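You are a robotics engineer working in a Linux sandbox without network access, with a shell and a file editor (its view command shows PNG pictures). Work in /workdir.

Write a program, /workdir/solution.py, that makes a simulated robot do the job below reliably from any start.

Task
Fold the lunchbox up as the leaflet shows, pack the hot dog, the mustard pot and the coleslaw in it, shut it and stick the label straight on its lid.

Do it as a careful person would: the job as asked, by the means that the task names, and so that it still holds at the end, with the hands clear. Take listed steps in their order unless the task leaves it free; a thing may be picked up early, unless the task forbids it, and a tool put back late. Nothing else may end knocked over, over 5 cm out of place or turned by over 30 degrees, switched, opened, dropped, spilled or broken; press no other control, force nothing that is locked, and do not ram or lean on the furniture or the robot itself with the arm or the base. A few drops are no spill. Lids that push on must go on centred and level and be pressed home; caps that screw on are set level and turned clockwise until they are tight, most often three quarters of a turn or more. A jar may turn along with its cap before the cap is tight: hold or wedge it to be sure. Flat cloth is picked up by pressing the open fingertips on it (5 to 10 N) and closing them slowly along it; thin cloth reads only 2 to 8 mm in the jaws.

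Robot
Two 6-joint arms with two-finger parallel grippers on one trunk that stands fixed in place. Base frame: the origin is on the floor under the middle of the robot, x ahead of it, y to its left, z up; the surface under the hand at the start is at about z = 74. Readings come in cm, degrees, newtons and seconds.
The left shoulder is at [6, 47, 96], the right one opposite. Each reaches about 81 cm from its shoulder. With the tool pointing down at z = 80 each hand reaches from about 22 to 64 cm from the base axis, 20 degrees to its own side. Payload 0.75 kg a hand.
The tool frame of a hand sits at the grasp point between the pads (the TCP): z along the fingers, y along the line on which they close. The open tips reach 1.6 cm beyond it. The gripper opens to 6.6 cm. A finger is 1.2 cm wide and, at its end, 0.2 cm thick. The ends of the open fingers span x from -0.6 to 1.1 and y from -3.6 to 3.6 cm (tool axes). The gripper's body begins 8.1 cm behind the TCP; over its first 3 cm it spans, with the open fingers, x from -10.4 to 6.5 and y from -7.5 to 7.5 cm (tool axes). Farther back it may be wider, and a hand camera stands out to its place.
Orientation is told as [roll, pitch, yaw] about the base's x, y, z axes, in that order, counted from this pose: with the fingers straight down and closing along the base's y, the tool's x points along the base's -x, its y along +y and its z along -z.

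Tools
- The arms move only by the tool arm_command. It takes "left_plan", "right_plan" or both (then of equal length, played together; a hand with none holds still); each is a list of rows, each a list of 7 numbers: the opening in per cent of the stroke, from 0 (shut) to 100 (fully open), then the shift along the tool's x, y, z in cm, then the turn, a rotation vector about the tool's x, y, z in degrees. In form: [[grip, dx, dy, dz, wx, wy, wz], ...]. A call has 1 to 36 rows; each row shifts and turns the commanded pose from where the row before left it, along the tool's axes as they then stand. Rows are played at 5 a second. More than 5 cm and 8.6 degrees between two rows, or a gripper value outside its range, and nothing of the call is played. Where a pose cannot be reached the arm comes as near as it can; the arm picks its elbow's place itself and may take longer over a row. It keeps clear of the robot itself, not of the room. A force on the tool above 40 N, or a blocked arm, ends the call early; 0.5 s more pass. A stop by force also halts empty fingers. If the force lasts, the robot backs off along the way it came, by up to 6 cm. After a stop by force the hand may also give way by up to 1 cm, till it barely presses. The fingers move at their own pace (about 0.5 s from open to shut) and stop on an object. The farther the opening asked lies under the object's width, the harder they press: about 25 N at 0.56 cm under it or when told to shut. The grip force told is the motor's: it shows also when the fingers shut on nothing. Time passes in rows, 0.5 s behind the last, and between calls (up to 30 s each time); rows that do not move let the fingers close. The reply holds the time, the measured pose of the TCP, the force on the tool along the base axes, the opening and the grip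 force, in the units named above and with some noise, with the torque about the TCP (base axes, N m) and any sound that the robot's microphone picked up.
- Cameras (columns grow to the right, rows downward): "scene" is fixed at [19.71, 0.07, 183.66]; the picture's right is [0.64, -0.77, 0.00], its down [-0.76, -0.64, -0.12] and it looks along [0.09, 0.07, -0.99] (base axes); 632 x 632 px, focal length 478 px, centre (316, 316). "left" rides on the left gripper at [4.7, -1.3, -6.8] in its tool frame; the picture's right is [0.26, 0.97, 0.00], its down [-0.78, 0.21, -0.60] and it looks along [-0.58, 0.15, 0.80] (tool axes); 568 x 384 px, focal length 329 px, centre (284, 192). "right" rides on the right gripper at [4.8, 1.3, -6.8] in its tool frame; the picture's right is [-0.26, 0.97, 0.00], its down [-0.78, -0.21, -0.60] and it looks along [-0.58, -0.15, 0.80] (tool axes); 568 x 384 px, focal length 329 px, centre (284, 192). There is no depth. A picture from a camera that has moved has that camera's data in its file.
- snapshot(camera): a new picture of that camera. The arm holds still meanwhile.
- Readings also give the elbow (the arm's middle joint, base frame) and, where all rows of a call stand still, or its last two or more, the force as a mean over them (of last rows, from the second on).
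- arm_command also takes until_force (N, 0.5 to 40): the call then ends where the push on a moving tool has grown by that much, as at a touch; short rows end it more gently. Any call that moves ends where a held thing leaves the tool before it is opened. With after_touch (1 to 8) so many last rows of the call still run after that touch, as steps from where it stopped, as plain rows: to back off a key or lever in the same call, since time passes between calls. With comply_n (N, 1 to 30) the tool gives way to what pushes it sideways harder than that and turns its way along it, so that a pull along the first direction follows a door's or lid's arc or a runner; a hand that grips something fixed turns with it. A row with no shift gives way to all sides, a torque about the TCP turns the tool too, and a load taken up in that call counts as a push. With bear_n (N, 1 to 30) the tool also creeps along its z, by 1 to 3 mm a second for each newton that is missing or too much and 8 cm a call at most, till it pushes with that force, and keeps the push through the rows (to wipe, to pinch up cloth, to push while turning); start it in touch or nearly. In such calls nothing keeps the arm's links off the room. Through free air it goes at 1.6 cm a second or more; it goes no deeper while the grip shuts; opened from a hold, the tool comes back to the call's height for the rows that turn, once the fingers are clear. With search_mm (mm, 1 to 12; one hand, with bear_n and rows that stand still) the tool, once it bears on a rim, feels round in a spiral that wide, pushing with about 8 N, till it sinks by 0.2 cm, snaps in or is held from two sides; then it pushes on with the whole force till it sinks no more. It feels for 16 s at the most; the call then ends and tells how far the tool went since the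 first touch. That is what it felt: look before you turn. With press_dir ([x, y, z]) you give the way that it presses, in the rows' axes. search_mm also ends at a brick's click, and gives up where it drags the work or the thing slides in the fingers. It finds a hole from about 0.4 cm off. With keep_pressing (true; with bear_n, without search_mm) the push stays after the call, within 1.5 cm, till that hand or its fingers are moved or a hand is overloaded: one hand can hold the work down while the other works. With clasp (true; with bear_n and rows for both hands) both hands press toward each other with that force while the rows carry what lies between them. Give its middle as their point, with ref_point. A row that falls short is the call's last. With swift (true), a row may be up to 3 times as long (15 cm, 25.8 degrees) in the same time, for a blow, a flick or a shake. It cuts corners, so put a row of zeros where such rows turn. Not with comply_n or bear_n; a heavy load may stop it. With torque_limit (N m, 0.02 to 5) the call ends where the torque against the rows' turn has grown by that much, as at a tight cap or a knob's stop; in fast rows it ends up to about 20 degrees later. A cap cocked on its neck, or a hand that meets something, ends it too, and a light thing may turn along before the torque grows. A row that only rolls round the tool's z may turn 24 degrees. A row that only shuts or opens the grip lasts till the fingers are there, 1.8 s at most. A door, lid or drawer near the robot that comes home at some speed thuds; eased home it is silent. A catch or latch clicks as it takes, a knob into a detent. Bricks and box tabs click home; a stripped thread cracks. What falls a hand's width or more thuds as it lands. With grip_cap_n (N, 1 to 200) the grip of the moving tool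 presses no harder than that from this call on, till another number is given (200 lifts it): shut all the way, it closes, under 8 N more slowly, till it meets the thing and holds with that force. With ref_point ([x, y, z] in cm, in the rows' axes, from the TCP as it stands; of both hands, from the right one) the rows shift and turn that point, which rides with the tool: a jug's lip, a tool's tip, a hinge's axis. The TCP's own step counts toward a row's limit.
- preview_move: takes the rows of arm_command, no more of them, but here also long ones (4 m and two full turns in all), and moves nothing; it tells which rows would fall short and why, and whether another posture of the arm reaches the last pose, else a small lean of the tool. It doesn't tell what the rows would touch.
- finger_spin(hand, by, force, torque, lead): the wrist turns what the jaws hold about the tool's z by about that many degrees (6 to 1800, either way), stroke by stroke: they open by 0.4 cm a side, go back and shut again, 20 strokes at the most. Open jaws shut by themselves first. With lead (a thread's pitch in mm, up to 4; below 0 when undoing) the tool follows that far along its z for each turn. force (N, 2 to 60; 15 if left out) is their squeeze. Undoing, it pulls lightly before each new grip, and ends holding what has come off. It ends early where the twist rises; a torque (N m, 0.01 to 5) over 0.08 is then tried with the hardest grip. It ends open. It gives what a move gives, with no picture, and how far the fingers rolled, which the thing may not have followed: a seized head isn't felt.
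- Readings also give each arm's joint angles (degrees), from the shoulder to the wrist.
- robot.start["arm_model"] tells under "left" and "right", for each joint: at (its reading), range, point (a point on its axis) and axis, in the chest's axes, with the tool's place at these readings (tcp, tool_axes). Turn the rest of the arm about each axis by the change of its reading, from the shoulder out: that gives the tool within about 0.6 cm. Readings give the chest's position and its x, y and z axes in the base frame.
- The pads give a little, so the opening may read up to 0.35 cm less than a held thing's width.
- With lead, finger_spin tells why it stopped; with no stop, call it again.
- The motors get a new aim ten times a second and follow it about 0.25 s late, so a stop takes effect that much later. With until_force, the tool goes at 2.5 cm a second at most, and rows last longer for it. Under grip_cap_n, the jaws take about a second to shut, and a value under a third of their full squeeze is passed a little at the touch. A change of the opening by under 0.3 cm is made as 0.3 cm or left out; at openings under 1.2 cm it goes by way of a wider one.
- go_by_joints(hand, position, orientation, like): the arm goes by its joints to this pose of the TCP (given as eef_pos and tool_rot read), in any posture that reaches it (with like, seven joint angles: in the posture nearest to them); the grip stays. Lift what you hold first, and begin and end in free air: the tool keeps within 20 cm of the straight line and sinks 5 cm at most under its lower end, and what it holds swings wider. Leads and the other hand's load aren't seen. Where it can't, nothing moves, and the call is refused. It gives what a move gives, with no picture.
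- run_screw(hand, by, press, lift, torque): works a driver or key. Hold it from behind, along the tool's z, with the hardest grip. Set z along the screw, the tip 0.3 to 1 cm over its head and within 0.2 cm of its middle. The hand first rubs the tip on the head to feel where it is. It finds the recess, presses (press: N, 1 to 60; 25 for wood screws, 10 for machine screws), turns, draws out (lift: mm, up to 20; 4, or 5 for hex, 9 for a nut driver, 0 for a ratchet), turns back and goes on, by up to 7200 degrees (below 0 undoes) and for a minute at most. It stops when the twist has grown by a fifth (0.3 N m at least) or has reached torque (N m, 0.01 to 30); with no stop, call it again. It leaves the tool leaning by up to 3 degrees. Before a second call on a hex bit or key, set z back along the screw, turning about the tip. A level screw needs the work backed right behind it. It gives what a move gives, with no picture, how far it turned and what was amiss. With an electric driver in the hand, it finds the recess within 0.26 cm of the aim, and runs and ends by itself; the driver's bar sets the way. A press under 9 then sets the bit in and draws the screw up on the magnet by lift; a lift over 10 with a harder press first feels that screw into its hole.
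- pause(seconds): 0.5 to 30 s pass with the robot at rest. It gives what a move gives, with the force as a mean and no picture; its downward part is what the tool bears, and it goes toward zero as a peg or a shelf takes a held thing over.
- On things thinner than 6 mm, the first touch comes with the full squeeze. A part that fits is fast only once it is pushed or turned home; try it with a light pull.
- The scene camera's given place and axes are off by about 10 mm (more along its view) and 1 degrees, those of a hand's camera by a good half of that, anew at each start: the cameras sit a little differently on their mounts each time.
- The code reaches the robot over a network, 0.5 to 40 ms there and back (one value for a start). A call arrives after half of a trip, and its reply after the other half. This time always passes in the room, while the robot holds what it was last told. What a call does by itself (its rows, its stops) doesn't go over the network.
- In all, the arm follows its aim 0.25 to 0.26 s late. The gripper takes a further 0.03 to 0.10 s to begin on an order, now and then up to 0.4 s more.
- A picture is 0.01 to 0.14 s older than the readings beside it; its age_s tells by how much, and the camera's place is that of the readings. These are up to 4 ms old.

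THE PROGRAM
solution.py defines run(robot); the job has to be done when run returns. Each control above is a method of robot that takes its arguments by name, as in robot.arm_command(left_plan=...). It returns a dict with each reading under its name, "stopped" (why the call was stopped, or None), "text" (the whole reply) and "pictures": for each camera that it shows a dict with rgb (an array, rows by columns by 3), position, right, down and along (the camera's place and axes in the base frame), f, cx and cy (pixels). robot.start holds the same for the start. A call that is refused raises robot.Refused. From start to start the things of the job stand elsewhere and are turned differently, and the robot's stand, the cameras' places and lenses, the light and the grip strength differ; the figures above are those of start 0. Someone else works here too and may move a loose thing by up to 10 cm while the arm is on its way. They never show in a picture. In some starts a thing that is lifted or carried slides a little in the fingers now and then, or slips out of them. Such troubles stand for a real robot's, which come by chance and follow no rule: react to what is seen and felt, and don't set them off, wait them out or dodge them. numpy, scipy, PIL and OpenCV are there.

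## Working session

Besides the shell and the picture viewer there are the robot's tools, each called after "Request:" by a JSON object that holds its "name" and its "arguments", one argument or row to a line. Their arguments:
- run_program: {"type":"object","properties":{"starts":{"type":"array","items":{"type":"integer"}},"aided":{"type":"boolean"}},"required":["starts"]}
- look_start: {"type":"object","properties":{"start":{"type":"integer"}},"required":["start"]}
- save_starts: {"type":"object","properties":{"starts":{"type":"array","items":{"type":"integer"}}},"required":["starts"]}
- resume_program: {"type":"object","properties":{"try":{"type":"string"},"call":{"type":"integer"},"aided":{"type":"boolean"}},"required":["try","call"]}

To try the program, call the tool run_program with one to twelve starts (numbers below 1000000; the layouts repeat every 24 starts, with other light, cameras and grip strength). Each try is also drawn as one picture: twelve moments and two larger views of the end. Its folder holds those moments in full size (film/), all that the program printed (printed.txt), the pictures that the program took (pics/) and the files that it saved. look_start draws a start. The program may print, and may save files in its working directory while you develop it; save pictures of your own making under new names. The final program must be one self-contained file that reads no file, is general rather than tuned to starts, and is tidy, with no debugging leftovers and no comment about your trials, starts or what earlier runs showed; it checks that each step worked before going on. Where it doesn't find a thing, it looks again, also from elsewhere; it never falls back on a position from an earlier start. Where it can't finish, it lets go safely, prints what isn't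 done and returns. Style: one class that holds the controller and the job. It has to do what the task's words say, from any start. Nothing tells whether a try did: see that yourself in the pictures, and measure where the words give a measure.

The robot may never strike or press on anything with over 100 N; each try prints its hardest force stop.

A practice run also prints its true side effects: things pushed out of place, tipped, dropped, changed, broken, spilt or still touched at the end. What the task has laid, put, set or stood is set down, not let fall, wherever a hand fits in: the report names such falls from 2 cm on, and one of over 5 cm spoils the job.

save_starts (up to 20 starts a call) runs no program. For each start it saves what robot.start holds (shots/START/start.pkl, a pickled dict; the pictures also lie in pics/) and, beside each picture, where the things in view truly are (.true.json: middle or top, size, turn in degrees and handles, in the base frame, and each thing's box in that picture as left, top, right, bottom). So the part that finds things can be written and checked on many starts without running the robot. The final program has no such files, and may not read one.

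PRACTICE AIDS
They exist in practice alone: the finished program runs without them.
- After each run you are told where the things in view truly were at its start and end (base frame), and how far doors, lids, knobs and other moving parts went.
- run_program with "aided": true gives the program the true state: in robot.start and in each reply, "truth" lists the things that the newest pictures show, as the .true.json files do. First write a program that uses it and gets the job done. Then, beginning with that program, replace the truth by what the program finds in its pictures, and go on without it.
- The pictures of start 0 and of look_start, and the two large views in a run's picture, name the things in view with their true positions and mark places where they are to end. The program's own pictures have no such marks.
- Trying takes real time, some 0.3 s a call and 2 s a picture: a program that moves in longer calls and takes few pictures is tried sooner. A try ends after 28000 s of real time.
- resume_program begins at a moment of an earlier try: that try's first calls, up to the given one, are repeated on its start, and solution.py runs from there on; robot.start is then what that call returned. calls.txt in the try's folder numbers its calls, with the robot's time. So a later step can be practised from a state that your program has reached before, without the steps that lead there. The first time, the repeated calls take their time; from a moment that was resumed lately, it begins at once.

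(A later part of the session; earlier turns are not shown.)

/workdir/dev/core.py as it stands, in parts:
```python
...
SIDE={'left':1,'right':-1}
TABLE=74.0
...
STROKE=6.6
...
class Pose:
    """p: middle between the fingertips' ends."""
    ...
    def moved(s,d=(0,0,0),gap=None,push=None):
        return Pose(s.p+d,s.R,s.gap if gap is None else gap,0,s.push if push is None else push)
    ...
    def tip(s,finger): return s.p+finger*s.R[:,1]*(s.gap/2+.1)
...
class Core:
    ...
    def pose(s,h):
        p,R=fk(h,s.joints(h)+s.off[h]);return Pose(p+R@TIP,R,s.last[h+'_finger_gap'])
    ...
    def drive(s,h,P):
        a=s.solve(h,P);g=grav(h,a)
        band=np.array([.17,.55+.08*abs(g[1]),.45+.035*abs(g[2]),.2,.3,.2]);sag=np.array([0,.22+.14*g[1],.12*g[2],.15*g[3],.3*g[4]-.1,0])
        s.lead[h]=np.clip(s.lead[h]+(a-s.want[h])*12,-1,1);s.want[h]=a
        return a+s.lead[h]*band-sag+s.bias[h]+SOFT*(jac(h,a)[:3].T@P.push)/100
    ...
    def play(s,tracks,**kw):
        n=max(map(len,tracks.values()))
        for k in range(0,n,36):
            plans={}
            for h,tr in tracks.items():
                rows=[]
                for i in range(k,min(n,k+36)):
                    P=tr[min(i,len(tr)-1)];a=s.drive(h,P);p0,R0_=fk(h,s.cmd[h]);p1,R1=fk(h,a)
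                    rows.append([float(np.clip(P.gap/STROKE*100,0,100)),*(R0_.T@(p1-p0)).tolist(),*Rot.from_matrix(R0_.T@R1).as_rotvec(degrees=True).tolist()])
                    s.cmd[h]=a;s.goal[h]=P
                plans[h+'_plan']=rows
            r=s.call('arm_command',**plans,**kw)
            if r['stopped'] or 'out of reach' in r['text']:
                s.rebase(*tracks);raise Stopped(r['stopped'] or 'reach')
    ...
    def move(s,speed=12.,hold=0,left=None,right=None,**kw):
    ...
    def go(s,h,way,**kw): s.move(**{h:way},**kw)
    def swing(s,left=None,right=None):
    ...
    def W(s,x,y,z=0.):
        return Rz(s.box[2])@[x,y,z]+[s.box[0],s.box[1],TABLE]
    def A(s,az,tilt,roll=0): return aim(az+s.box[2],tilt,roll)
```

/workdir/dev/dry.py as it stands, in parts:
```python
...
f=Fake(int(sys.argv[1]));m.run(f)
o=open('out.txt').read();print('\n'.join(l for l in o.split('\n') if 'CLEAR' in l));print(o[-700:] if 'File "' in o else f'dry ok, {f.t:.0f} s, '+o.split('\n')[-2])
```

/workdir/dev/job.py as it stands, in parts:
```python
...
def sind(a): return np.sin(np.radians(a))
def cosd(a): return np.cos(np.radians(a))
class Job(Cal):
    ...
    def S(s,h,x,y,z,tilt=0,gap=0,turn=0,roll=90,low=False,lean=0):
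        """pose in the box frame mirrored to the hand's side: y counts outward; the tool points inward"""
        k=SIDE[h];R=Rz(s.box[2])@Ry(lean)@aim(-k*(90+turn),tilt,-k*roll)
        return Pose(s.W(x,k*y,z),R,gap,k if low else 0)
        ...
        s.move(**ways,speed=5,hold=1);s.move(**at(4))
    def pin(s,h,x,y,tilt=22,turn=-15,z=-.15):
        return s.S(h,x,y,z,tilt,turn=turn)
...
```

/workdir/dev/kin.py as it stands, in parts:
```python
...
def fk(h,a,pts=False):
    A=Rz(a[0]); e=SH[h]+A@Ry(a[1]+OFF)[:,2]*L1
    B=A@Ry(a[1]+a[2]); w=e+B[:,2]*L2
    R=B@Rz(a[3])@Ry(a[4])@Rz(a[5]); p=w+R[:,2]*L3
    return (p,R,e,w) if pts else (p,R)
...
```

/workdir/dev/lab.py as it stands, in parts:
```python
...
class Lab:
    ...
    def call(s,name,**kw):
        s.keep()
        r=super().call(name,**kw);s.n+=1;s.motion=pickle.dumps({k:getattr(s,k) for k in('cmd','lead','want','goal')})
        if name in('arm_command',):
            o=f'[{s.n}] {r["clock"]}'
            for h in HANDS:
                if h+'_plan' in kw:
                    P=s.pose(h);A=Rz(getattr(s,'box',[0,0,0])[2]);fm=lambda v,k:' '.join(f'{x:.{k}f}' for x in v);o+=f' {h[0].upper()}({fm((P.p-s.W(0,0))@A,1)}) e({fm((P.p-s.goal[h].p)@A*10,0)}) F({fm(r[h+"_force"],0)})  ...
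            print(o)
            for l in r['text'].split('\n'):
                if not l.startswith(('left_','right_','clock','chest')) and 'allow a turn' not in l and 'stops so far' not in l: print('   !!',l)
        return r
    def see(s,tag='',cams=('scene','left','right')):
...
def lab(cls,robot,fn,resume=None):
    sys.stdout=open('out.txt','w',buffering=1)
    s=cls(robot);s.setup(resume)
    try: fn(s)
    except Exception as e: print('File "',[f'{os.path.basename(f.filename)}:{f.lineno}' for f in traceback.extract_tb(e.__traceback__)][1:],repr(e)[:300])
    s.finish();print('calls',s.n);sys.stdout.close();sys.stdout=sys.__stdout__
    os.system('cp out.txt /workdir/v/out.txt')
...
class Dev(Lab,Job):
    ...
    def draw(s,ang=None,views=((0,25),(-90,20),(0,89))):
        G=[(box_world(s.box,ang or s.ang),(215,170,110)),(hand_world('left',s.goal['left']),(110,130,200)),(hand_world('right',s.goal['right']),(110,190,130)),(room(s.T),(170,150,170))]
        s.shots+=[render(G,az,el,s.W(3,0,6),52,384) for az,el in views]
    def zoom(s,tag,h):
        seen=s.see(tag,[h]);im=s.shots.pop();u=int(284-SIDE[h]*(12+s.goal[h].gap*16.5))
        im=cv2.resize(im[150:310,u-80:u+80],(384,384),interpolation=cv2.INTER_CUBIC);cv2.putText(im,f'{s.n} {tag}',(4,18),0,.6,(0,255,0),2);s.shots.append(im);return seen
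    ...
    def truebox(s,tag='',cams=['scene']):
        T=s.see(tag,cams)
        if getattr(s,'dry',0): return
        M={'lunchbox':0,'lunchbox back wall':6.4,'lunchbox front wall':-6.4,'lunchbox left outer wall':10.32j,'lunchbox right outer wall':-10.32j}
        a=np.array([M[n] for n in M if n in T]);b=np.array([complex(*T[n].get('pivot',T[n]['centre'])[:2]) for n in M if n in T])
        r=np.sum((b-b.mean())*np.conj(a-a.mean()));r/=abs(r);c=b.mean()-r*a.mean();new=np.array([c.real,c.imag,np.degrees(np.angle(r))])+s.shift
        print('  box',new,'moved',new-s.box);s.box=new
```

```bash
cd /workdir; cat dev/vis.py dev/cal.py dev/util.py; ls runs | tail -30; ls v
```

```text
import cv2
from geo import *
from scipy.optimize import least_squares
from scipy.ndimage import map_coordinates, minimum_filter1d
OUTLINE=[[(30.9,0),(30.9,6.5),(30.6,7.63),(29.82,8.42),(28.7,8.7),(25.3,8.7)],[(24.5,9.3),(22.7,14.55),(18.6,14.55),(17.4,14.0),(16.27,13.35),(15.07,12.39),(13.96,11.34),(13.4,10.35)],
 [(12.5,10.4),(12.3,13.4),(11.0,15.9),(6.9,15.9)],[(6.15,17.3),(5.85,23.4),(4.6,23.4)],[(2.2,23.4),(-2.2,23.4)],[(-4.6,23.4),(-5.85,23.4),(-6.15,17.3)],
 [(-6.9,15.9),(-11,15.9),(-12.3,13.4),(-12.5,10.2)],[(-12.7,9.9),(-12.7,1.3)]]
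def outline_samples():
    P=[];N=[]
    for line in OUTLINE:
        for a,b in zip(np.array(line),np.array(line[1:])):
            t=unit(b-a);k=max(1,int(np.linalg.norm(b-a)/.5))
            for u in (np.arange(k)+.5)/k:
                for sg in(1,-1): P.append((a+(b-a)*u)*[1,sg]);N.append([t[1],-t[0]*sg])
    return np.array(P),np.array(N)
OP,ON=outline_samples()
def rv(v): return Rot.from_rotvec(v,degrees=True).as_matrix()
class View:
    def __init__(s,pic,name):
        s.name=name;s.rgb=np.asarray(pic['rgb']);s.f=s.f0=pic['f'];s.c=np.array([pic['cx'],pic['cy']])-.5
        s.t=s.t0=np.array(pic['position'],float);s.R=s.R0=Rot.from_matrix(np.stack([pic['right'],pic['down'],pic['along']],1)).as_matrix()
        f=cv2.GaussianBlur(s.rgb.astype(np.float32),(0,0),.7);t=f.sum(2)+10
        s.soft=f;s.warm=(f[...,0]-f[...,2])/t;s.light=t/3
    def project(s,X,t=None,R=None,f=None):
        d=(X-(s.t if t is None else t))@(s.R if R is None else R);return d[...,:2]/np.maximum(d[...,2:],.5)*(f or s.f)+s.c
    def ground(s,u,z):
        u=np.asarray(u,float);d=np.concatenate([(u-s.c)/s.f,np.ones(u.shape[:-1]+(1,))],-1)@s.R.T
        return s.t+d*(z-s.t[2])/d[...,2:]
    def sample(s,img,u,fill=0):
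        u=np.clip(u,-9,9999).astype(np.float32);return cv2.remap(img,u[...,0],u[...,1],cv2.INTER_LINEAR,borderValue=fill)
GX,GY=np.arange(-15,95,.5),np.arange(-65,85,.5)
def plan_grid(z): return np.stack([*np.meshgrid(GX,GY,indexing='ij'),np.full((len(GX),len(GY)),z)],-1)
def card_map(v):
    """+1 where the table plane shows card, -1 where bare table, 0 unknown"""
    G=plan_grid(TABLE+.2);u=v.project(G);w=v.sample(v.warm,u);l=v.sample(v.light,u)
    zone=(G[...,0]>19)&(G[...,0]<62)&(G[...,1]<48)&(G[...,1]>-45)&(l>90)
    if zone.sum()<200: return None
    top=np.percentile(l[zone],97);white=np.median(w[zone&(l>=.93*top)]);v.white=white
    card=(w>white+.065)&(l>.45*top);bare=(w<white+.045)&(l>.65*top)
    return (card.astype(np.float32)-bare)*(G[...,0]<72)*(G[...,0]>8)
_stamps={}
def stamp(yaw):
    if yaw not in _stamps:
        m=np.zeros((145,145),np.uint8)
        for p in PANELS.values(): cv2.fillPoly(m,[np.round((np.array(p[3])@Rz(yaw)[:2,:2].T*2+72)[:,::-1]*8).astype(np.int32)],1,shift=3)
        k=cv2.getStructuringElement(cv2.MORPH_ELLIPSE,(11,11))
        _stamps[yaw]=2.*m-cv2.dilate(m,k)-.7*cv2.erode(m,k)
    return _stamps[yaw].astype(np.float32)
def match_blank(M,near=None,reach=6,yaws=None):
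    best=(-1e9,None)
    for yaw in yaws:
        S=cv2.filter2D(M,-1,stamp(yaw),borderType=cv2.BORDER_CONSTANT)
        if near is not None: S[np.hypot(GX[:,None]-near[0],GY[None]-near[1])>reach]=-1e9
        i,j=np.unravel_index(S.argmax(),S.shape)
        if S[i,j]>best[0]: best=(S[i,j],np.array([GX[i],GY[j],yaw],float))
    return best
def blank_points(pose,t):
    A=Rz(pose[2])[:2,:2];P=OP@A.T+pose[:2];N=ON@A.T
    z=np.where(((t[:2]-P)*N).sum(1)>0,TABLE,TABLE+.3)
    return np.c_[P,z],np.c_[N,z*0]
def blank_edges(v,t,R,pose,rng):
    X,N=blank_points(pose,t);u=v.project(X,t,R);T=v.project(X+.1*np.c_[-N[:,1],N[:,0],N[:,2]],t,R)-u;n=np.c_[T[:,1],-T[:,0]];n/=np.linalg.norm(n,axis=1)[:,None]+1e-9
    n*=np.sign((n*(v.project(X+.1*N,t,R)-u)).sum(1))[:,None]
    ss=np.arange(-rng-5,rng+5.1,.5);q=u[:,None]+n[:,None]*ss[:,None]
    Cc=v.sample(v.warm,q);B=v.sample(v.light,q)
    g=(Cc[:,:-8]-Cc[:,8:])[:,6:-6];g2=(Cc[:,:-4]-Cc[:,4:])[:,8:-8]
    okk=(minimum_filter1d(B,21,axis=1)[:,10:-10]>50)&(B[:,20:]>B[:,:-20]*.85)&(B[:,:-20]>80)
    sc=(g+g2)*okk;k=np.clip(sc.argmax(1),1,sc.shape[1]-2);i=np.arange(len(k))
    good=(g[i,k]>.045)&okk[i,k-1]&okk[i,k+1]&((X-t)@R[:,2]>3)
    a0,a1,a2=sc[i,k-1],sc[i,k],sc[i,k+1];d=ss[10:-10][k]+.5*np.clip(.5*(a0-a2)/np.minimum(a0-2*a1+a2,-1e-6),-1,1)
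    return np.where(good)[0],(u+n*d[:,None])[good],n[good]
def trace_blank(v,guess,reach=6,turn=9):
    """Finds the blank's outline in one view; stores matches and the apparent pose."""
    M=card_map(v)
    if M is None: return False
    y0=3*round(guess[2]/3);_,pose=match_blank(M,guess,reach,range(y0-turn,y0+turn+1,3));x=np.zeros(6)
    px=v.f/np.linalg.norm(v.t-[*pose[:2],TABLE]);mid=np.r_[pose[:2],TABLE]
    cam=lambda x:(mid+rv(x[3:])@(v.t-mid)+x[:3],rv(x[3:])@v.R)
    for rng,fs in((round(1.8*px),.4*px),(round(px),.2*px),(5,1),(3,.5)):
        i,m,n=blank_edges(v,*cam(x),pose,rng)
        if len(i)<30: return False
        X=blank_points(pose,v.t)[0][i]
        r=least_squares(lambda x:np.r_[((v.project(X,*cam(x))-m)*n).sum(1),x[:3]*fs*.2,x[3:]*fs*.15],x,loss='cauchy',f_scale=fs);x=r.x
    k=abs(r.fun[:-6])<1;v.match=(i[k],m[k],n[k]);v.apparent=pose;v.traced=cam(x)
    return k.sum()>=50 and k.mean()>.65
from vis import *
CAMPOS={h:np.array([4.75,-1.27*SIDE[h],-6.81]) for h in HANDS}
class Cal(Core):
    def __init__(s,robot):
        super().__init__(robot)
        s.mount={h:np.zeros(7) for h in HANDS};s.scene=None
    def look(s,name):
        v=View(s.call('snapshot',camera=name)['pictures'][name],name)
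        if name in HANDS:
            v.a=s.joints(name);p,R=fk(name,v.a);v.mt=R.T@(v.t0-p);v.mR=R.T@v.R0
        s.place(v);return v
    def camera(s,v,off,mount):
        p,R=fk(v.name,v.a+off);return p+R@(v.mt+mount[:3]),R@rv(mount[3:6])@v.mR,v.f0*(1+mount[6]/100)
    def place(s,v):
        if v.name in HANDS: v.t,v.R,v.f=s.camera(v,s.off[v.name],s.mount[v.name])
        elif s.scene: v.t,v.R=s.scene
    def viewpoint(s,h,target,az,tilt,roll,height,gap=STROKE):
        """mirror-symmetric angles, given for the right hand"""
        sg=-SIDE[h];R=aim(az*sg,tilt,roll*sg);d=R@unit([-.45,.11*SIDE[h],.89]);c=R@(CAMPOS[h]-TIP)
        p=np.asarray(target)-d*(target[2]-TABLE-height-c[2])/d[2]-c
        p[0]=np.clip(p[0],24,52);home=np.array([34,24*SIDE[h],p[2]])
        for t in np.linspace(0,1,21):
            P=Pose(p+(home-p)*t,R,gap)
            try:
                if s.solve(h,P)[2]>40: return P
            except Unreachable: pass
        raise Unreachable('view')
    def park(s,h): return Pose([30,44*SIDE[h],98],aim(-25*SIDE[h],10),STROKE)
    def calibrate(s):
        v=View(s.robot.start['pictures']['scene'],'scene')
        _,s.box=match_blank(card_map(v),(32,8),32,range(-60,61,4))
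        s.sync('left',s.park('left'))
        views=[]
        for h in('right','left'):
            for k,(az,tilt,roll,height) in enumerate([(60,5,0,24),(50,30,-85,17),(100,15,-25,13),(75,-8,20,13),(100,30,95,17),(45,15,60,22)]):
                P=s.viewpoint(h,s.W(9,3*SIDE[h]),az,tilt,roll,height)
                if k==0 and h=='right': s.sync(h,P)
                else: s.swing(**{h:P})
                v=s.look(h);good=trace_blank(v,s.box,10 if k==0 else 6);print(h,k,good,len(v.match[0]),v.apparent)
                if good:
                    views.append(v)
                    if len(views)==1: s.box=v.apparent
            s.swing(**{h:s.park(h)})
        s.fit_arms(views)
        v=s.look('scene')
        if trace_blank(v,s.box,10):
            A=Rz(s.box[2]-v.apparent[2]);t,R=v.traced;s.scene=(A@(t-[*v.apparent[:2],0])+[*s.box[:2],0],A@R)
        return views
    def fit_arms(s,views):
        sig=np.r_[np.tile([.7,.5,.6,2.5,1.5,2.5,.5,.5,.5,.5,.5,.3,.4],2)];X=[blank_points(s.box,v.t)[0][v.match[0]] for v in views];b0=s.box.copy()
        def f(x):
            o=[x[:26]/sig];A=Rz(x[28]);c=np.r_[b0[:2],0]
            for v,P in zip(views,X):
                y=x[:13] if v.name=='left' else x[13:26]
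                o.append(((v.project((P-c)@A.T+c+[x[26],x[27],0],*s.camera(v,y[:6],y[6:]))-v.match[1])*v.match[2]).sum(1)*.4)
            return np.concatenate(o)
        r=least_squares(f,np.zeros(29));x=r.x
        s.box=b0+x[26:];s.off={'left':x[:6],'right':x[13:19]};s.mount={'left':x[6:13],'right':x[19:26]}
        for v in views: s.place(v)
        print('CAL rms',np.std(r.fun[26:])/.4,s.box,x[:13],x[13:26])
import json,pickle,glob,cv2
import numpy as np
from PIL import Image
np.set_printoptions(precision=2,suppress=True,linewidth=200)
def loadpic(path):
    path=path[:-4] if path.endswith('.png') else path
    d=json.load(open(path+'.json')); d={k:(np.array(v) if isinstance(v,list) else v) for k,v in d.items()}
    d['rgb']=np.array(Image.open(path+'.png').convert('RGB')); return d
def truth(s):
    T={}
    for f in glob.glob(f'/workdir/shots/{s}/pics/*.true.json'):
        for t in json.load(open(f))['things']: T[t['name']]=t
    return T
def start(s): return pickle.load(open(f'/workdir/shots/{s}/start.pkl','rb'))
def proj(p,X):
    d=np.asarray(X,float)-p['position']; z=d@p['along']
    return np.stack([p['cx']+p['f']*(d@p['right'])/z,p['cy']+p['f']*(d@p['down'])/z],-1)
def save(name,img): Image.fromarray(np.clip(img,0,255).astype(np.uint8)).save('/workdir/v/'+name+'.png')
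def grid(imgs,cols):
    h=max(i.shape[0] for i in imgs);w=max(i.shape[1] for i in imgs)
    M=np.zeros((h*((len(imgs)+cols-1)//cols),w*cols,3),np.uint8)
    for k,i in enumerate(imgs): M[(k//cols)*h:(k//cols)*h+i.shape[0],(k%cols)*w:(k%cols)*w+i.shape[1]]=i
    return M
def boxpose(T):
    """x,y,yaw(deg) of the blank from truth"""
    M={'lunchbox':(0,0),'lunchbox back wall':(9.55,0),'lunchbox front wall':(-9.55,0),'lunchbox lid':(18.96,0)}
    for n,s in(('left',1),('right',-1)):
        M[f'lunchbox {n} outer wall']=(0,13.5*s);M[f'lunchbox {n} wall top']=(0,16.98*s);M[f'lunchbox {n} inner wall']=(0,20.42*s)
        M[f'lunchbox {n} back ear']=(9.42,12.86*s);M[f'lunchbox {n} front ear']=(-9.42,12.86*s);M[f'lunchbox {n} lid wing']=(19.07,11.56*s)
    a=np.array([complex(*M[n]) for n in M if n in T]);b=np.array([complex(*T[n]['centre'][:2]) for n in M if n in T])
    r=np.sum((b-b.mean())*np.conj(a-a.mean()));r/=abs(r);c=b.mean()-r*a.mean()
    return np.array([c.real,c.imag,np.degrees(np.angle(r))])
def rectify(p,pose,xr=(34,-16),yr=(27,-27),res=.05,z=74.25,gridstep=0):
    xs=np.arange(xr[0],xr[1],-res);ys=np.arange(yr[0],yr[1],-res)
    X,Y=np.meshgrid(xs,ys,indexing='ij');c,s=np.cos(np.radians(pose[2])),np.sin(np.radians(pose[2]))
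    uv=proj(p,np.stack([pose[0]+c*X-s*Y,pose[1]+s*X+c*Y,X*0+z],-1)).astype(np.float32)-.5
    im=cv2.remap(p['rgb'],uv[...,0],uv[...,1],cv2.INTER_CUBIC)
    if gridstep:
        for x in range(-100,100,gridstep):
            for y in range(-100,100,gridstep): cv2.circle(im,(round((yr[0]-y)/res),round((xr[0]-x)/res)),2 if x%10==0 and y%10==0 else 1,(0,0,255),-1)
    return im
003_start1
004_start1
005_start16
005_start5
005_start7
006_start5
007_start5
008_start5
009_start5
010_start6
011_start6
012_start6
013_start6
014_start6
015_start6
016_start6
017_start6
018_start6
019_start6
020_start5
021_start5
022_start5
023_start5
024_start5
025_start5
a.png
b.png
m0.png
m1.png
m2.png
m3.png
out.txt
see.png
```

View /workdir/start0/pics/000_scene.png

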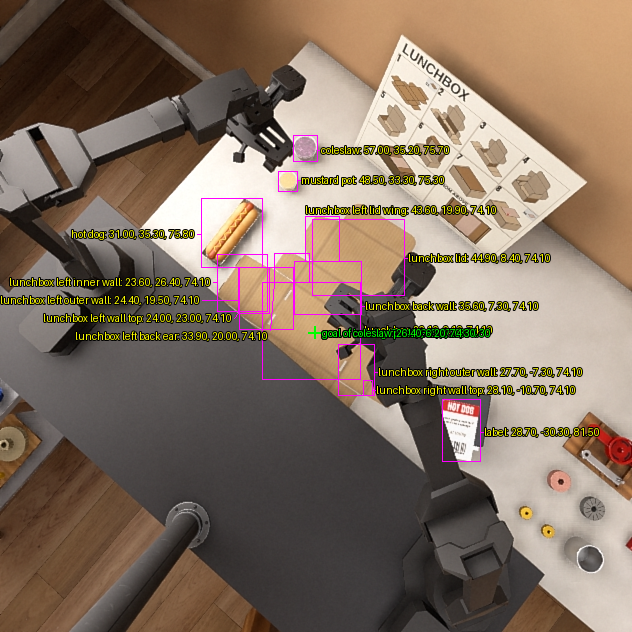

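```bash
cd /workdir; cat > solution.py <<'E'
import sys; sys.path.insert(0,'/workdir/dev')
from lab import *
def vpry(s,h,x,yh,L,tilt,cap,angle):
    at=lambda r,z:s.S(h,x,yh+r,z,tilt,6.6,low=True)
    s.go(h,[at(L+.5,2),at(L+.5,-.25)],speed=5,grip_cap_n=200);z0=s.pose(h).tip(SIDE[h])[2]-TABLE
    s.go(h,at(L+.4,z0-.02),speed=2)
    s.go(h,s.goal[h].moved(gap=0),hold=5,grip_cap_n=cap);print('z0',z0,'gap',s.last[h+'_finger_gap'],s.last[h+'_grip_force'])
    for A in(np.linspace(0,angle/2,4)[1:],np.linspace(angle/2,angle,4)[1:]):
        s.go(h,[at(L*cosd(a)+.4,z0+L*sind(a)).moved(gap=0) for a in A],speed=2);print('gap',s.last[h+'_finger_gap'],s.last[h+'_grip_force']);s.see('up',[h])
    s.go(h,s.goal[h].moved(gap=6.6),hold=2);s.go(h,at(L+1,L*sind(angle)));s.see('set',['scene'])
def exp(s):
    h,o='left','right'
    s.swing(left=s.S(h,9,16.5,4,8,6.6,low=True),right=s.pin(o,9,4,35,z=4))
    s.go(o,s.pin(o,9,4,35,z=-.4),speed=6)
    vpry(s,h,9,10,5.9,8,2,40)
    s.move(left=[s.S(h,0,24,4,8,6.6,low=True)],right=[s.pin(o,9,4,35,z=2),s.pin(o,0,0,35,z=2),s.pin(o,0,0,35,z=-.4)],speed=7)
    vpry(s,h,0,16.9,6.5,8,3,40)
def run(robot): lab(Dev,robot,exp,('020_start5',48))
E
python3 dev/dry.py 5
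```

```text
dry ok, 26 s, calls 71
```

Request:
{"name": "resume_program", "arguments": {
  "try": "020_start5",
  "call": 48,
  "aided": true
}}

```text
start 5: the program ran to its end; ended at 124 s after 23 calls; force stops 0; side effects: lunch box is still touched; picture: runs/026_start5/film.png
truly, at the start (base frame, cm): lunchbox middle [28.4, 3.4, 74.1], turned -85.0 degrees; hot dog middle [28.0, 33.9, 75.8], turned -180.0 degrees; lunchbox inside top [28.8, 3.4, 74.3], turned -85.0 degrees; mustard pot middle [44.0, 47.1, 75.3], turned 131.0 degrees; coleslaw middle [42.8, 35.3, 75.7], turned 57.0 degrees; label middle [31.0, -33.8, 81.5], turned -111.0 degrees; lunchbox right outer wall middle [29.6, -10.1, 74.1], turned to 0.0 degrees (shut 90.0, open 0.0); lunchbox front wall middle [18.9, 2.6, 74.1], turned to 0.0 degrees (shut 90.0, open 0.0); lunchbox back wall middle [37.9, 4.2, 74.1], turned to -0.0 degrees (shut 90.0, open 0.0); lunchbox right wall top middle [29.9, -13.5, 74.1], turned to 0.0 degrees (shut 90.0, open 0.0); lunchbox right front ear middle [20.1, -10.2, 74.1], turned to -0.0 degrees (shut 90.0, open 0.0); lunchbox right back ear middle [38.9, -8.6, 74.1], turned to 0.0 degrees (shut 90.0, open 0.0); lunchbox left inner wall middle [26.6, 23.7, 74.1], turned to 0.0 degrees (shut 90.0, open 0.0); lunchbox right inner wall middle [30.2, -16.9, 74.1], turned to 0.0 degrees (shut 90.0, open 0.0); lunchbox left back ear middle [36.7, 17.0, 74.1], turned to 0.0 degrees (shut 90.0, open 0.0); lunchbox left wall top middle [26.9, 20.3, 74.1], turned to 0.0 degrees (shut 90.0, open 0.0)
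truly, at the end (base frame, cm): lunchbox middle [30.7, 7.0, 74.1], turned -91.0 degrees; hot dog middle [30.2, 44.8, 75.8], turned -180.0 degrees; lunchbox inside top [31.1, 7.0, 74.3], turned -91.0 degrees; mustard pot middle [44.0, 47.1, 75.3], turned 131.0 degrees; coleslaw middle [52.2, 44.5, 75.7], turned 58.0 degrees; label middle [31.0, -33.8, 81.5], turned -111.0 degrees; lunchbox left inner wall middle [31.0, 27.4, 74.2], turned to -0.0 degrees (shut 90.0, open 0.0); lunchbox left wall top middle [31.0, 24.0, 74.2], turned to -0.0 degrees (shut 90.0, open 0.0); lunchbox left outer wall middle [30.9, 20.5, 74.2], turned to 0.0 degrees (shut 90.0, open 0.0); lunchbox front wall middle [21.1, 7.2, 74.2], turned to 0.0 degrees (shut 90.0, open 0.0); lunchbox back wall middle [40.2, 6.9, 74.1], turned to 0.0 degrees (shut 90.0, open 0.0); lunchbox right outer wall middle [30.4, -6.5, 74.1], turned to 0.0 degrees (shut 90.0, open 0.0); lunchbox left front ear middle [21.5, 20.0, 74.2], turned to 0.0 degrees (shut 90.0, open 0.0); lunchbox left back ear middle [40.3, 19.7, 74.3], turned to 2.2 degrees (shut 90.0, open 0.0); lunchbox right front ear middle [21.0, -5.7, 74.2], turned to 0.0 degrees (shut 90.0, open 0.0); lunchbox right back ear middle [39.9, -6.0, 74.2], turned to 0.0 degrees (shut 90.0, open 0.0)
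truly, parts that move: lunchbox right outer wall turns from 90 (shut) to 0 (open) degrees: 0 at the start, 0 to 0 on the way, 0 at the end; lunchbox front wall turns from 90 (shut) to 0 (open) degrees: 0 at the start, 0 to 0 on the way, 0 at the end; lunchbox back wall turns from 90 (shut) to 0 (open) degrees: -0 at the start, -0 to -0 on the way, 0 at the end; lunchbox right wall top turns from 90 (shut) to 0 (open) degrees: 0 at the start, 0 to 0.1 on the way, 0.1 at the end; lunchbox right front ear turns from 90 (shut) to 0 (open) degrees: -0 at the start, -0 to -0 on the way, 0 at the end; lunchbox right back ear turns from 90 (shut) to 0 (open) degrees: 0 at the start, 0 to 0 on the way, 0 at the end; lunchbox left inner wall turns from 90 (shut) to 0 (open) degrees: 0 at the start, 0 to 0 on the way, -0 at the end; lunchbox right inner wall turns from 90 (shut) to 0 (open) degrees: 0 at the start, 0 to 0 on the way, 0 at the end
```

```bash
cd /workdir; cat v/out.txt
```

```text
[49] 89.3 L(9.0 13.2 4.5) e(-0 0 -0) F(-9 5 1) g6.6 R(9.0 -4.0 3.9) e(-0 -0 -1) F(-8 -10 4) g0.0
[50] 90.6 R(9.2 -3.8 0.3) e(2 2 7) F(-9 -10 11) g0.0
[51] 92.4 L(8.9 13.1 0.5) e(-1 0 2) F(2 1 13) g6.6
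[52] 93.1 L(9.0 13.1 0.6) e(0 2 1) F(-5 5 -5) g6.6
[53] 99.7 L(9.2 13.1 0.7) e(2 2 3) F(2 3 -3) g6.3
z0 -0.0264080388140826 gap 6.34 2.5
[54] 101.7 L(9.1 12.5 2.7) e(1 -1 2) F(-2 3 -7) g5.8
gap 5.8 0.1
  SEE[55] up: 30.6 6.6 74.2 y-1 t0 lBE=2.2
[56] 103.5 L(9.1 11.5 4.3) e(1 -1 1) F(-1 3 -6) g3.1
gap 3.11 0.1
  SEE[57] up: 30.6 6.6 74.2 y-1 t0 lBE=2.2
[58] 104.9 L(9.1 11.4 4.5) e(1 -2 3) F(-2 0 -7) g6.6
[59] 105.6 L(9.0 13.4 4.4) e(0 -1 1) F(10 -8 -4) g6.6
  SEE[60] set: 30.6 6.6 74.2 y-1 t0 lBE=2.2
[61] 110.1 L(0.0 20.7 4.5) e(0 0 0) F(7 -6 -4) g6.6 R(0.1 0.3 0.3) e(1 3 7) F(-6 -12 12) g0.0
[62] 112.1 L(-0.1 20.5 0.7) e(-1 -0 5) F(-2 4 24) g6.6
[63] 113.0 L(-0.1 20.5 0.8) e(-1 1 1) F(-2 3 -6) g6.6
[64] 118.6 L(0.0 20.3 0.9) e(0 -1 3) F(3 -2 -5) g0.0
z0 0.21562186935689454 gap 0.0 16.2
[65] 120.3 L(0.1 20.0 3.0) e(1 -0 1) F(-2 3 -7) g0.0
gap 0.0 16.8
  SEE[66] up: 30.7 7.0 74.1 y-1 t0 lBE=2.2
[67] 122.1 L(0.1 18.9 5.0) e(1 -1 1) F(-2 2 -8) g0.0
gap 0.0 16.3
  SEE[68] up: 30.7 7.0 74.1 y-1 t0 lBE=2.2
[69] 123.7 L(0.2 18.8 5.1) e(2 -1 2) F(0 2 -7) g6.6
[70] 124.4 L(0.0 20.9 4.8) e(0 -1 1) F(8 -6 -4) g6.6
  SEE[71] set: 30.7 7.0 74.1 y-1 t0 lBE=2.2
calls 71
```

View /workdir/v/see.png

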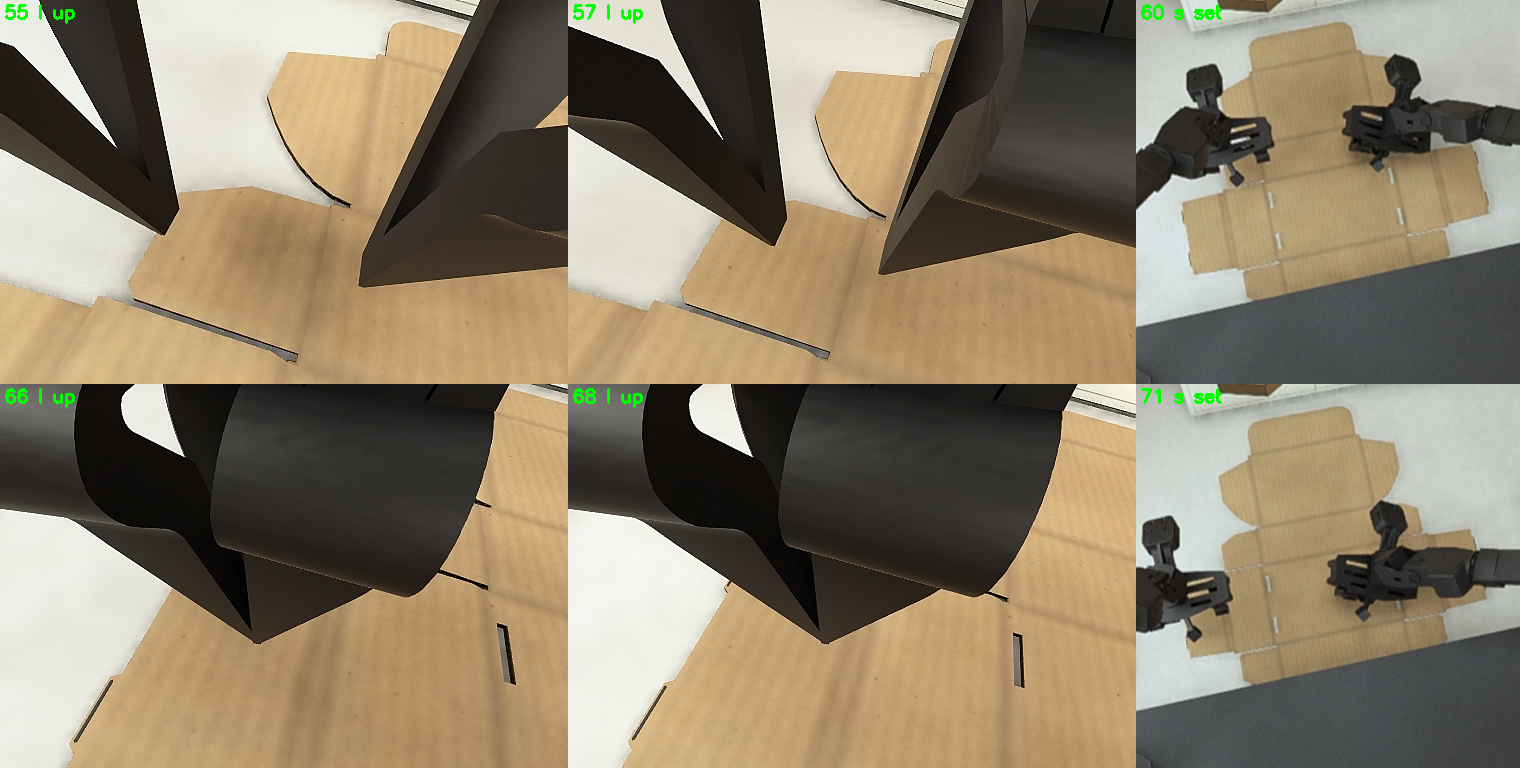

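```bash
cd /workdir; cat > solution.py <<'E'
import sys; sys.path.insert(0,'/workdir/dev')
from lab import *
def vpry(s,h,x,yh,L,tilt,cap,steps,speed=2,bias=.01):
    at=lambda r,z:s.S(h,x,yh+r,z,tilt,6.6,low=True)
    s.go(h,[at(L+.8,2),at(L+.8,-.2)],speed=5,grip_cap_n=200);z0=s.pose(h).tip(SIDE[h])[2]-TABLE
    s.go(h,at(L+.6,z0-.1),speed=2)
    s.go(h,s.goal[h].moved(gap=0),grip_cap_n=cap);print('z0 %.2f'%z0,'gap',s.last[h+'_finger_gap'],s.last[h+'_grip_force']);a0=0
    for a1 in steps:
        s.go(h,[at(L*cosd(a)+.6-bias*a,z0-.1+L*sind(a)).moved(gap=0) for a in np.linspace(a0,a1,3)[1:]],speed=speed);print('gap',s.last[h+'_finger_gap'],s.last[h+'_grip_force']);s.zoom(str(a1),h);s.shots.pop();a0=a1
    s.go(h,s.goal[h].moved(gap=6.6));s.go(h,at(L+1,L*sind(a1)));s.truebox('set')
def exp(s):
    h,o='left','right'
    s.swing(left=s.S(h,9,16.5,4,6,6.6,low=True),right=s.pin(o,9,4,35,z=4))
    s.go(o,s.pin(o,9,4,35,z=-.6),speed=6);s.truebox()
    vpry(s,h,9,10,5.9,6,5,[8,16,24,32,40])
    s.move(left=[s.S(h,0,24,4,6,6.6,low=True)],right=[s.pin(o,9,4,35,z=2),s.pin(o,0,0,35,z=2),s.pin(o,0,0,35,z=-.6)],speed=7);s.truebox()
    vpry(s,h,0,16.9,6.5,6,4,[10,20,30,45])
def run(robot): lab(Dev,robot,exp,('020_start5',48))
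E
python3 dev/dry.py 5
```

```text
dry ok, 29 s, calls 83
```

Request:
{"name": "resume_program", "arguments": {
  "try": "020_start5",
  "call": 48,
  "aided": true
}}

```text
start 5: the program ran to its end; ended at 129 s after 35 calls; force stops 0; side effects: lunch box is still touched; picture: runs/027_start5/film.png
truly, at the start (base frame, cm): lunchbox middle [28.4, 3.4, 74.1], turned -85.0 degrees; hot dog middle [28.0, 33.9, 75.8], turned -180.0 degrees; lunchbox inside top [28.8, 3.4, 74.3], turned -85.0 degrees; mustard pot middle [44.0, 47.1, 75.3], turned 131.0 degrees; coleslaw middle [42.8, 35.3, 75.7], turned 57.0 degrees; label middle [31.0, -33.8, 81.5], turned -111.0 degrees; lunchbox right outer wall middle [29.6, -10.1, 74.1], turned to 0.0 degrees (shut 90.0, open 0.0); lunchbox front wall middle [18.9, 2.6, 74.1], turned to 0.0 degrees (shut 90.0, open 0.0); lunchbox back wall middle [37.9, 4.2, 74.1], turned to -0.0 degrees (shut 90.0, open 0.0); lunchbox right wall top middle [29.9, -13.5, 74.1], turned to 0.0 degrees (shut 90.0, open 0.0); lunchbox right front ear middle [20.1, -10.2, 74.1], turned to -0.0 degrees (shut 90.0, open 0.0); lunchbox right back ear middle [38.9, -8.6, 74.1], turned to 0.0 degrees (shut 90.0, open 0.0); lunchbox left inner wall middle [26.6, 23.7, 74.1], turned to 0.0 degrees (shut 90.0, open 0.0); lunchbox right inner wall middle [30.2, -16.9, 74.1], turned to 0.0 degrees (shut 90.0, open 0.0); lunchbox left back ear middle [36.7, 17.0, 74.1], turned to 0.0 degrees (shut 90.0, open 0.0); lunchbox left wall top middle [26.9, 20.3, 74.1], turned to 0.0 degrees (shut 90.0, open 0.0)
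truly, at the end (base frame, cm): lunchbox middle [31.0, 7.3, 74.1], turned -91.0 degrees; hot dog middle [30.2, 44.8, 75.8], turned -180.0 degrees; lunchbox inside top [31.4, 7.3, 74.3], turned -91.0 degrees; mustard pot middle [44.0, 47.1, 75.3], turned 131.0 degrees; coleslaw middle [52.2, 44.5, 75.7], turned 58.0 degrees; label middle [31.0, -33.8, 81.5], turned -111.0 degrees; lunchbox left inner wall middle [31.3, 27.7, 74.2], turned to -0.0 degrees (shut 90.0, open 0.0); lunchbox left wall top middle [31.3, 24.3, 74.2], turned to 0.1 degrees (shut 90.0, open 0.0); lunchbox back wall middle [40.5, 7.2, 74.1], turned to 0.0 degrees (shut 90.0, open 0.0); lunchbox front wall middle [21.4, 7.5, 74.2], turned to 0.0 degrees (shut 90.0, open 0.0); lunchbox left outer wall middle [31.2, 20.8, 74.1], turned to 0.0 degrees (shut 90.0, open 0.0); lunchbox right outer wall middle [30.7, -6.2, 74.1], turned to 0.0 degrees (shut 90.0, open 0.0); lunchbox left back ear middle [40.6, 19.9, 75.0], turned to 17.0 degrees (shut 90.0, open 0.0); lunchbox left front ear middle [21.8, 20.4, 74.2], turned to 0.0 degrees (shut 90.0, open 0.0); lunchbox right back ear middle [40.2, -5.7, 74.2], turned to 0.0 degrees (shut 90.0, open 0.0); lunchbox right front ear middle [21.3, -5.4, 74.2], turned to 0.0 degrees (shut 90.0, open 0.0)
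truly, parts that move: lunchbox right outer wall turns from 90 (shut) to 0 (open) degrees: 0 at the start, 0 to 0 on the way, 0 at the end; lunchbox front wall turns from 90 (shut) to 0 (open) degrees: 0 at the start, 0 to 0 on the way, 0 at the end; lunchbox back wall turns from 90 (shut) to 0 (open) degrees: -0 at the start, -0 to -0 on the way, 0 at the end; lunchbox right wall top turns from 90 (shut) to 0 (open) degrees: 0 at the start, 0 to 0.1 on the way, 0.1 at the end; lunchbox right front ear turns from 90 (shut) to 0 (open) degrees: -0 at the start, -0 to -0 on the way, 0 at the end; lunchbox right back ear turns from 90 (shut) to 0 (open) degrees: 0 at the start, 0 to 0 on the way, 0 at the end; lunchbox left inner wall turns from 90 (shut) to 0 (open) degrees: 0 at the start, 0 to 0 on the way, -0 at the end; lunchbox right inner wall turns from 90 (shut) to 0 (open) degrees: 0 at the start, 0 to 0 on the way, 0 at the end
```

```bash
cd /workdir; cat v/out.txt
```

```text
[49] 89.3 L(9.0 13.1 4.3) e(-0 0 -0) F(-10 6 1) g6.6 R(9.0 -4.0 3.9) e(-0 -0 -1) F(-8 -10 4) g0.0
[50] 90.6 R(9.3 -3.7 0.3) e(3 3 9) F(-9 -10 12) g0.0
  SEE[51] : 30.5 6.6 74.2 y0 t0 
  box [30.45  6.87  0.15] moved [0.27 0.3  0.28]
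[52] 92.4 L(9.0 13.4 0.3) e(-0 1 2) F(0 -1 11) g6.6
[53] 93.1 L(9.0 13.3 0.3) e(-0 2 1) F(-12 11 8) g6.6
[54] 98.7 L(9.0 13.4 0.2) e(0 3 -0) F(-8 10 9) g5.3
z0 -0.04 gap 5.34 3.0
[55] 100.0 L(9.3 13.5 0.9) e(3 5 -1) F(4 4 -5) g5.0
gap 5.02 3.5
  SEE[56] 8: 30.7 6.7 74.2 y-1 t0 lBE=6.7
[57] 101.9 L(9.3 13.5 1.8) e(3 7 -1) F(-1 8 -7) g4.8
gap 4.82 2.7
  SEE[58] 16: 30.7 6.7 74.2 y-1 t0 lBE=15
[59] 103.3 L(9.3 13.2 2.5) e(3 8 -1) F(-3 9 -5) g4.8
gap 4.84 3.8
  SEE[60] 24: 30.7 6.7 74.2 y-1 t0 lBE=22.7
[61] 104.7 L(9.4 12.7 3.5) e(4 8 1) F(-4 11 -3) g4.9
gap 4.86 3.3
  SEE[62] 32: 30.7 6.7 74.2 y-1 t0 lBE=32.8
[63] 106.1 L(9.4 12.0 4.5) e(4 6 4) F(-5 10 -1) g4.8
gap 4.84 3.6
  SEE[64] 40: 30.7 6.7 74.2 y-1 t0 lBE=44.9
[65] 107.0 L(9.2 11.3 4.7) e(2 -1 7) F(-4 4 -4) g6.6
[66] 107.8 L(9.1 13.5 4.2) e(1 0 1) F(10 -7 -4) g6.6
  SEE[67] set: 30.7 6.7 74.2 y-1 t0 lBE=17
  box [30.68  6.99 -0.73] moved [ 0.23  0.12 -0.88]
[68] 112.0 L(-0.0 20.6 4.4) e(-0 -0 1) F(8 -6 -4) g6.6 R(0.1 0.4 0.3) e(1 4 9) F(-6 -12 14) g0.0
  SEE[69] : 30.9 7.1 74.1 y-1 t0 lBE=17
  box [30.85  7.37 -0.9 ] moved [ 0.17  0.38 -0.18]
[70] 113.8 L(-0.0 20.9 0.3) e(-0 1 1) F(2 1 14) g6.6
[71] 114.6 L(-0.0 20.9 0.3) e(-0 3 1) F(-10 10 10) g6.6
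[72] 120.1 L(-0.0 21.0 0.3) e(-0 3 1) F(-8 11 14) g6.5
z0 -0.06 gap 6.48 3.8
[73] 121.9 L(0.1 20.3 1.5) e(1 -1 2) F(-2 3 -8) g4.3
gap 4.28 0.2
  SEE[74] 10: 30.9 7.3 74.1 y-1 t0 lBE=17
[75] 123.7 L(0.1 20.0 2.6) e(1 -0 2) F(-2 2 -8) g1.6
gap 1.63 0.1
  SEE[76] 20: 31.0 7.3 74.1 y-1 t0 lBE=17
[77] 125.1 L(0.1 19.4 3.6) e(1 -0 1) F(-4 2 -8) g0.0
gap 0.0 16.5
  SEE[78] 30: 31.0 7.3 74.1 y-1 t0 lBE=17
[79] 126.9 L(0.1 18.3 4.9) e(1 -0 1) F(-2 2 -8) g0.0
gap 0.0 16.4
  SEE[80] 45: 31.0 7.3 74.1 y-1 t0 lBE=17
[81] 128.1 L(0.1 18.2 5.0) e(1 -1 3) F(2 -1 -5) g6.6
[82] 129.1 L(-0.0 20.9 5.1) e(-0 -1 2) F(8 -6 -4) g6.6
  SEE[83] set: 31.0 7.3 74.1 y-1 t0 lBE=17
  box [30.93  7.59 -0.7 ] moved [0.08 0.22 0.2 ]
calls 83
```

```bash
cd /workdir; python3 - <<'E'
import re
s=open('dev/job.py').read()
i=s.index('    def pin(')
s=s[:i]+'''    def pin(s,h,x,y,tilt=22,turn=-15,N=12,roll=90,gap=0):
        return s.S(h,x,y,.25,tilt,gap,turn,roll).moved(push=(0,0,-N))
    def slip(s,h): return s.pose(h).p-s.goal[h].p
    def pry(s,h,hinge,az,length,angle):
        """hinge: point in the box frame; az: direction from the edge to the hinge"""
        k=SIDE[h];R=s.A(az,6,-k*90);u=Rz(s.box[2]+az)[:,0];low=-np.sign(R[2,1])
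        at=lambda r,z,gap=5,N=0:Pose(s.W(*hinge,z)-u*r,R,gap,low,u*N)
        s.go(h,[at(length+.8,2,STROKE),at(length+.8,-.2,STROKE)],speed=6);z0=s.pose(h).tip(low)[2]-TABLE
        s.go(h,[at(length,z0-.08),at(length,z0-.1,N=6)],speed=2,hold=1);e=[s.slip(h)@u];a0=0
        for a1 in(12,angle):
            s.go(h,[at(length*cosd(a),z0+length*sind(a),N=6-a/20) for a in np.linspace(a0,a1,2+(a1-a0)//5)[1:]],speed=3);e.append(s.slip(h)@u);a0=a1
        print('PRY z0 %.2f'%z0,np.array(e))
        s.go(h,[at(length*cosd(angle)+.8,length*sind(angle),STROKE),at(length+1,length*sind(angle),STROKE)],speed=6)
        return e[-1]<.35
def up(P,z,gap=None): return P.moved([0,0,z],gap,(0,0,0))
'''
open('dev/job.py','w').write(s)
E
cat > solution.py <<'E'
import sys; sys.path.insert(0,'/workdir/dev')
from lab import *
def exp(s):
    h,o='left','right';P=s.pin(o,20,5,28)
    s.swing(left=s.S(h,20,15.3,4,6,6.6,low=True),right=up(P,3))
    s.go(o,[up(P,0),P],speed=6);s.truebox();s.shots.pop()
    ok=s.pry(h,(20,9.2),-90,5.35,40);s.truebox();s.shots.pop()
    assert ok
    Q=s.pin(o,-3,8.5,45,turn=-10,N=15)
    def arc(t):
        r=np.interp(t,[0,30,60,80],[12.5,9.5,7,5.5]);y=np.interp(t,[0,30,60,90,120],[13,9,7,5,2])
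        return s.S(h,6.4+r*cosd(t)+.3*sind(t),y,r*sind(t)+.2,np.interp(t,[0,40],[46,60]),turn=40,roll=0)
    s.swing(left=s.S(h,22,17,4,46,turn=40,roll=0),right=up(P,2))
    s.move(left=[s.S(h,21.5,16,.3,46,turn=40,roll=0)],right=[up(Q,2),up(Q,0),Q]);s.go(h,arc(0),speed=4);s.see('0',[h])
    for T in((10,20,30),(40,50,60),(70,80,90),(100,110,120,130,136)):
        s.go(h,[arc(t) for t in T],speed=5);s.truebox(str(T[-1]))
        if getattr(s,'dry',0): s.shots.pop();s.draw({'B':T[-1],'lW':20},((-90,10),(0,89)))
        else: assert s.T['lunchbox back wall']['now']>15
def run(robot): lab(Dev,robot,exp,('020_start5',48))
E
python3 dev/dry.py 5
```

```text
 0.2) e(-0 0 0) F(0 -2 -2) g0.0
   !! 
  SEE[51] : 28.4 3.4 74.1 y5 t0 
[52] 5.3 L(20.0 12.0 0.2) e(0 -0 0) F(-1 -0 0) g6.6
   !! 
[53] 6.6 L(20.0 12.0 -0.0) e(-0 -0 0) F(-1 -0 0) g5.0
   !! 
[54] 7.7 L(20.0 11.8 1.2) e(-0 -0 -0) F(-1 -0 0) g5.0
   !! 
[55] 9.4 L(20.0 10.7 3.5) e(0 0 0) F(-1 -0 0) g5.0
   !! 
PRY z0 -0.20 [0. 0. 0.]
[56] 10.5 L(20.0 12.2 3.8) e(0 -0 0) F(-1 -0 0) g6.6
   !! 
  SEE[57] : 28.4 3.4 74.1 y5 t0 
File " ['solution.py:13', 'core.py:93', 'lab.py:75', 'core.py:68', 'lab.py:20', 'core.py:33', 'dry.py:19'] AssertionError(('right', [0.0, -0.9161879368645818, 3.5371565820667294, -4.963994208072867, -3.349389707666486, -2.2488741426822023, -0.6591847203467863]))
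calls 57
```

View /workdir/v/see.png

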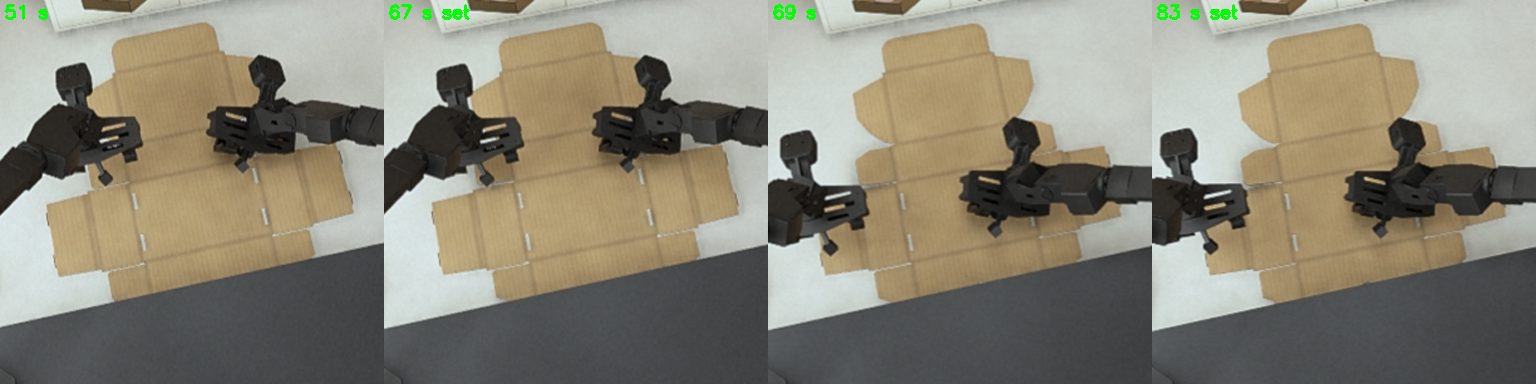

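```bash
cd /workdir; python3 - <<'E'
s=open('dev/core.py').read()
s=s.replace("""a=s.drive(h,P);p0,R0_=fk(h,s.cmd[h]);p1,R1=fk(h,a)
""","""a=s.drive(h,P);p0,R0_=fk(h,s.cmd[h]);p1,R1=fk(h,a)
                    over=max(np.linalg.norm(p1-p0)/4.8,np.degrees(Rot.from_matrix(R0_.T@R1).magnitude())/8.3)
                    if over>1: a=s.cmd[h]+(a-s.cmd[h])/over;p1,R1=fk(h,a)
""")
open('dev/core.py','w').write(s)
s=open('dev/lab.py').read()
s=s.replace("if not l.startswith","if l and not l.startswith")
open('dev/lab.py','w').write(s)
s=open('dev/dry.py').read()
s=s.replace("o[-700:] if","o[o.index('File \"'):] if")
open('dev/dry.py','w').write(s)
E
python3 dev/dry.py 5
```

```text
dry ok, 30 s, calls 69
```

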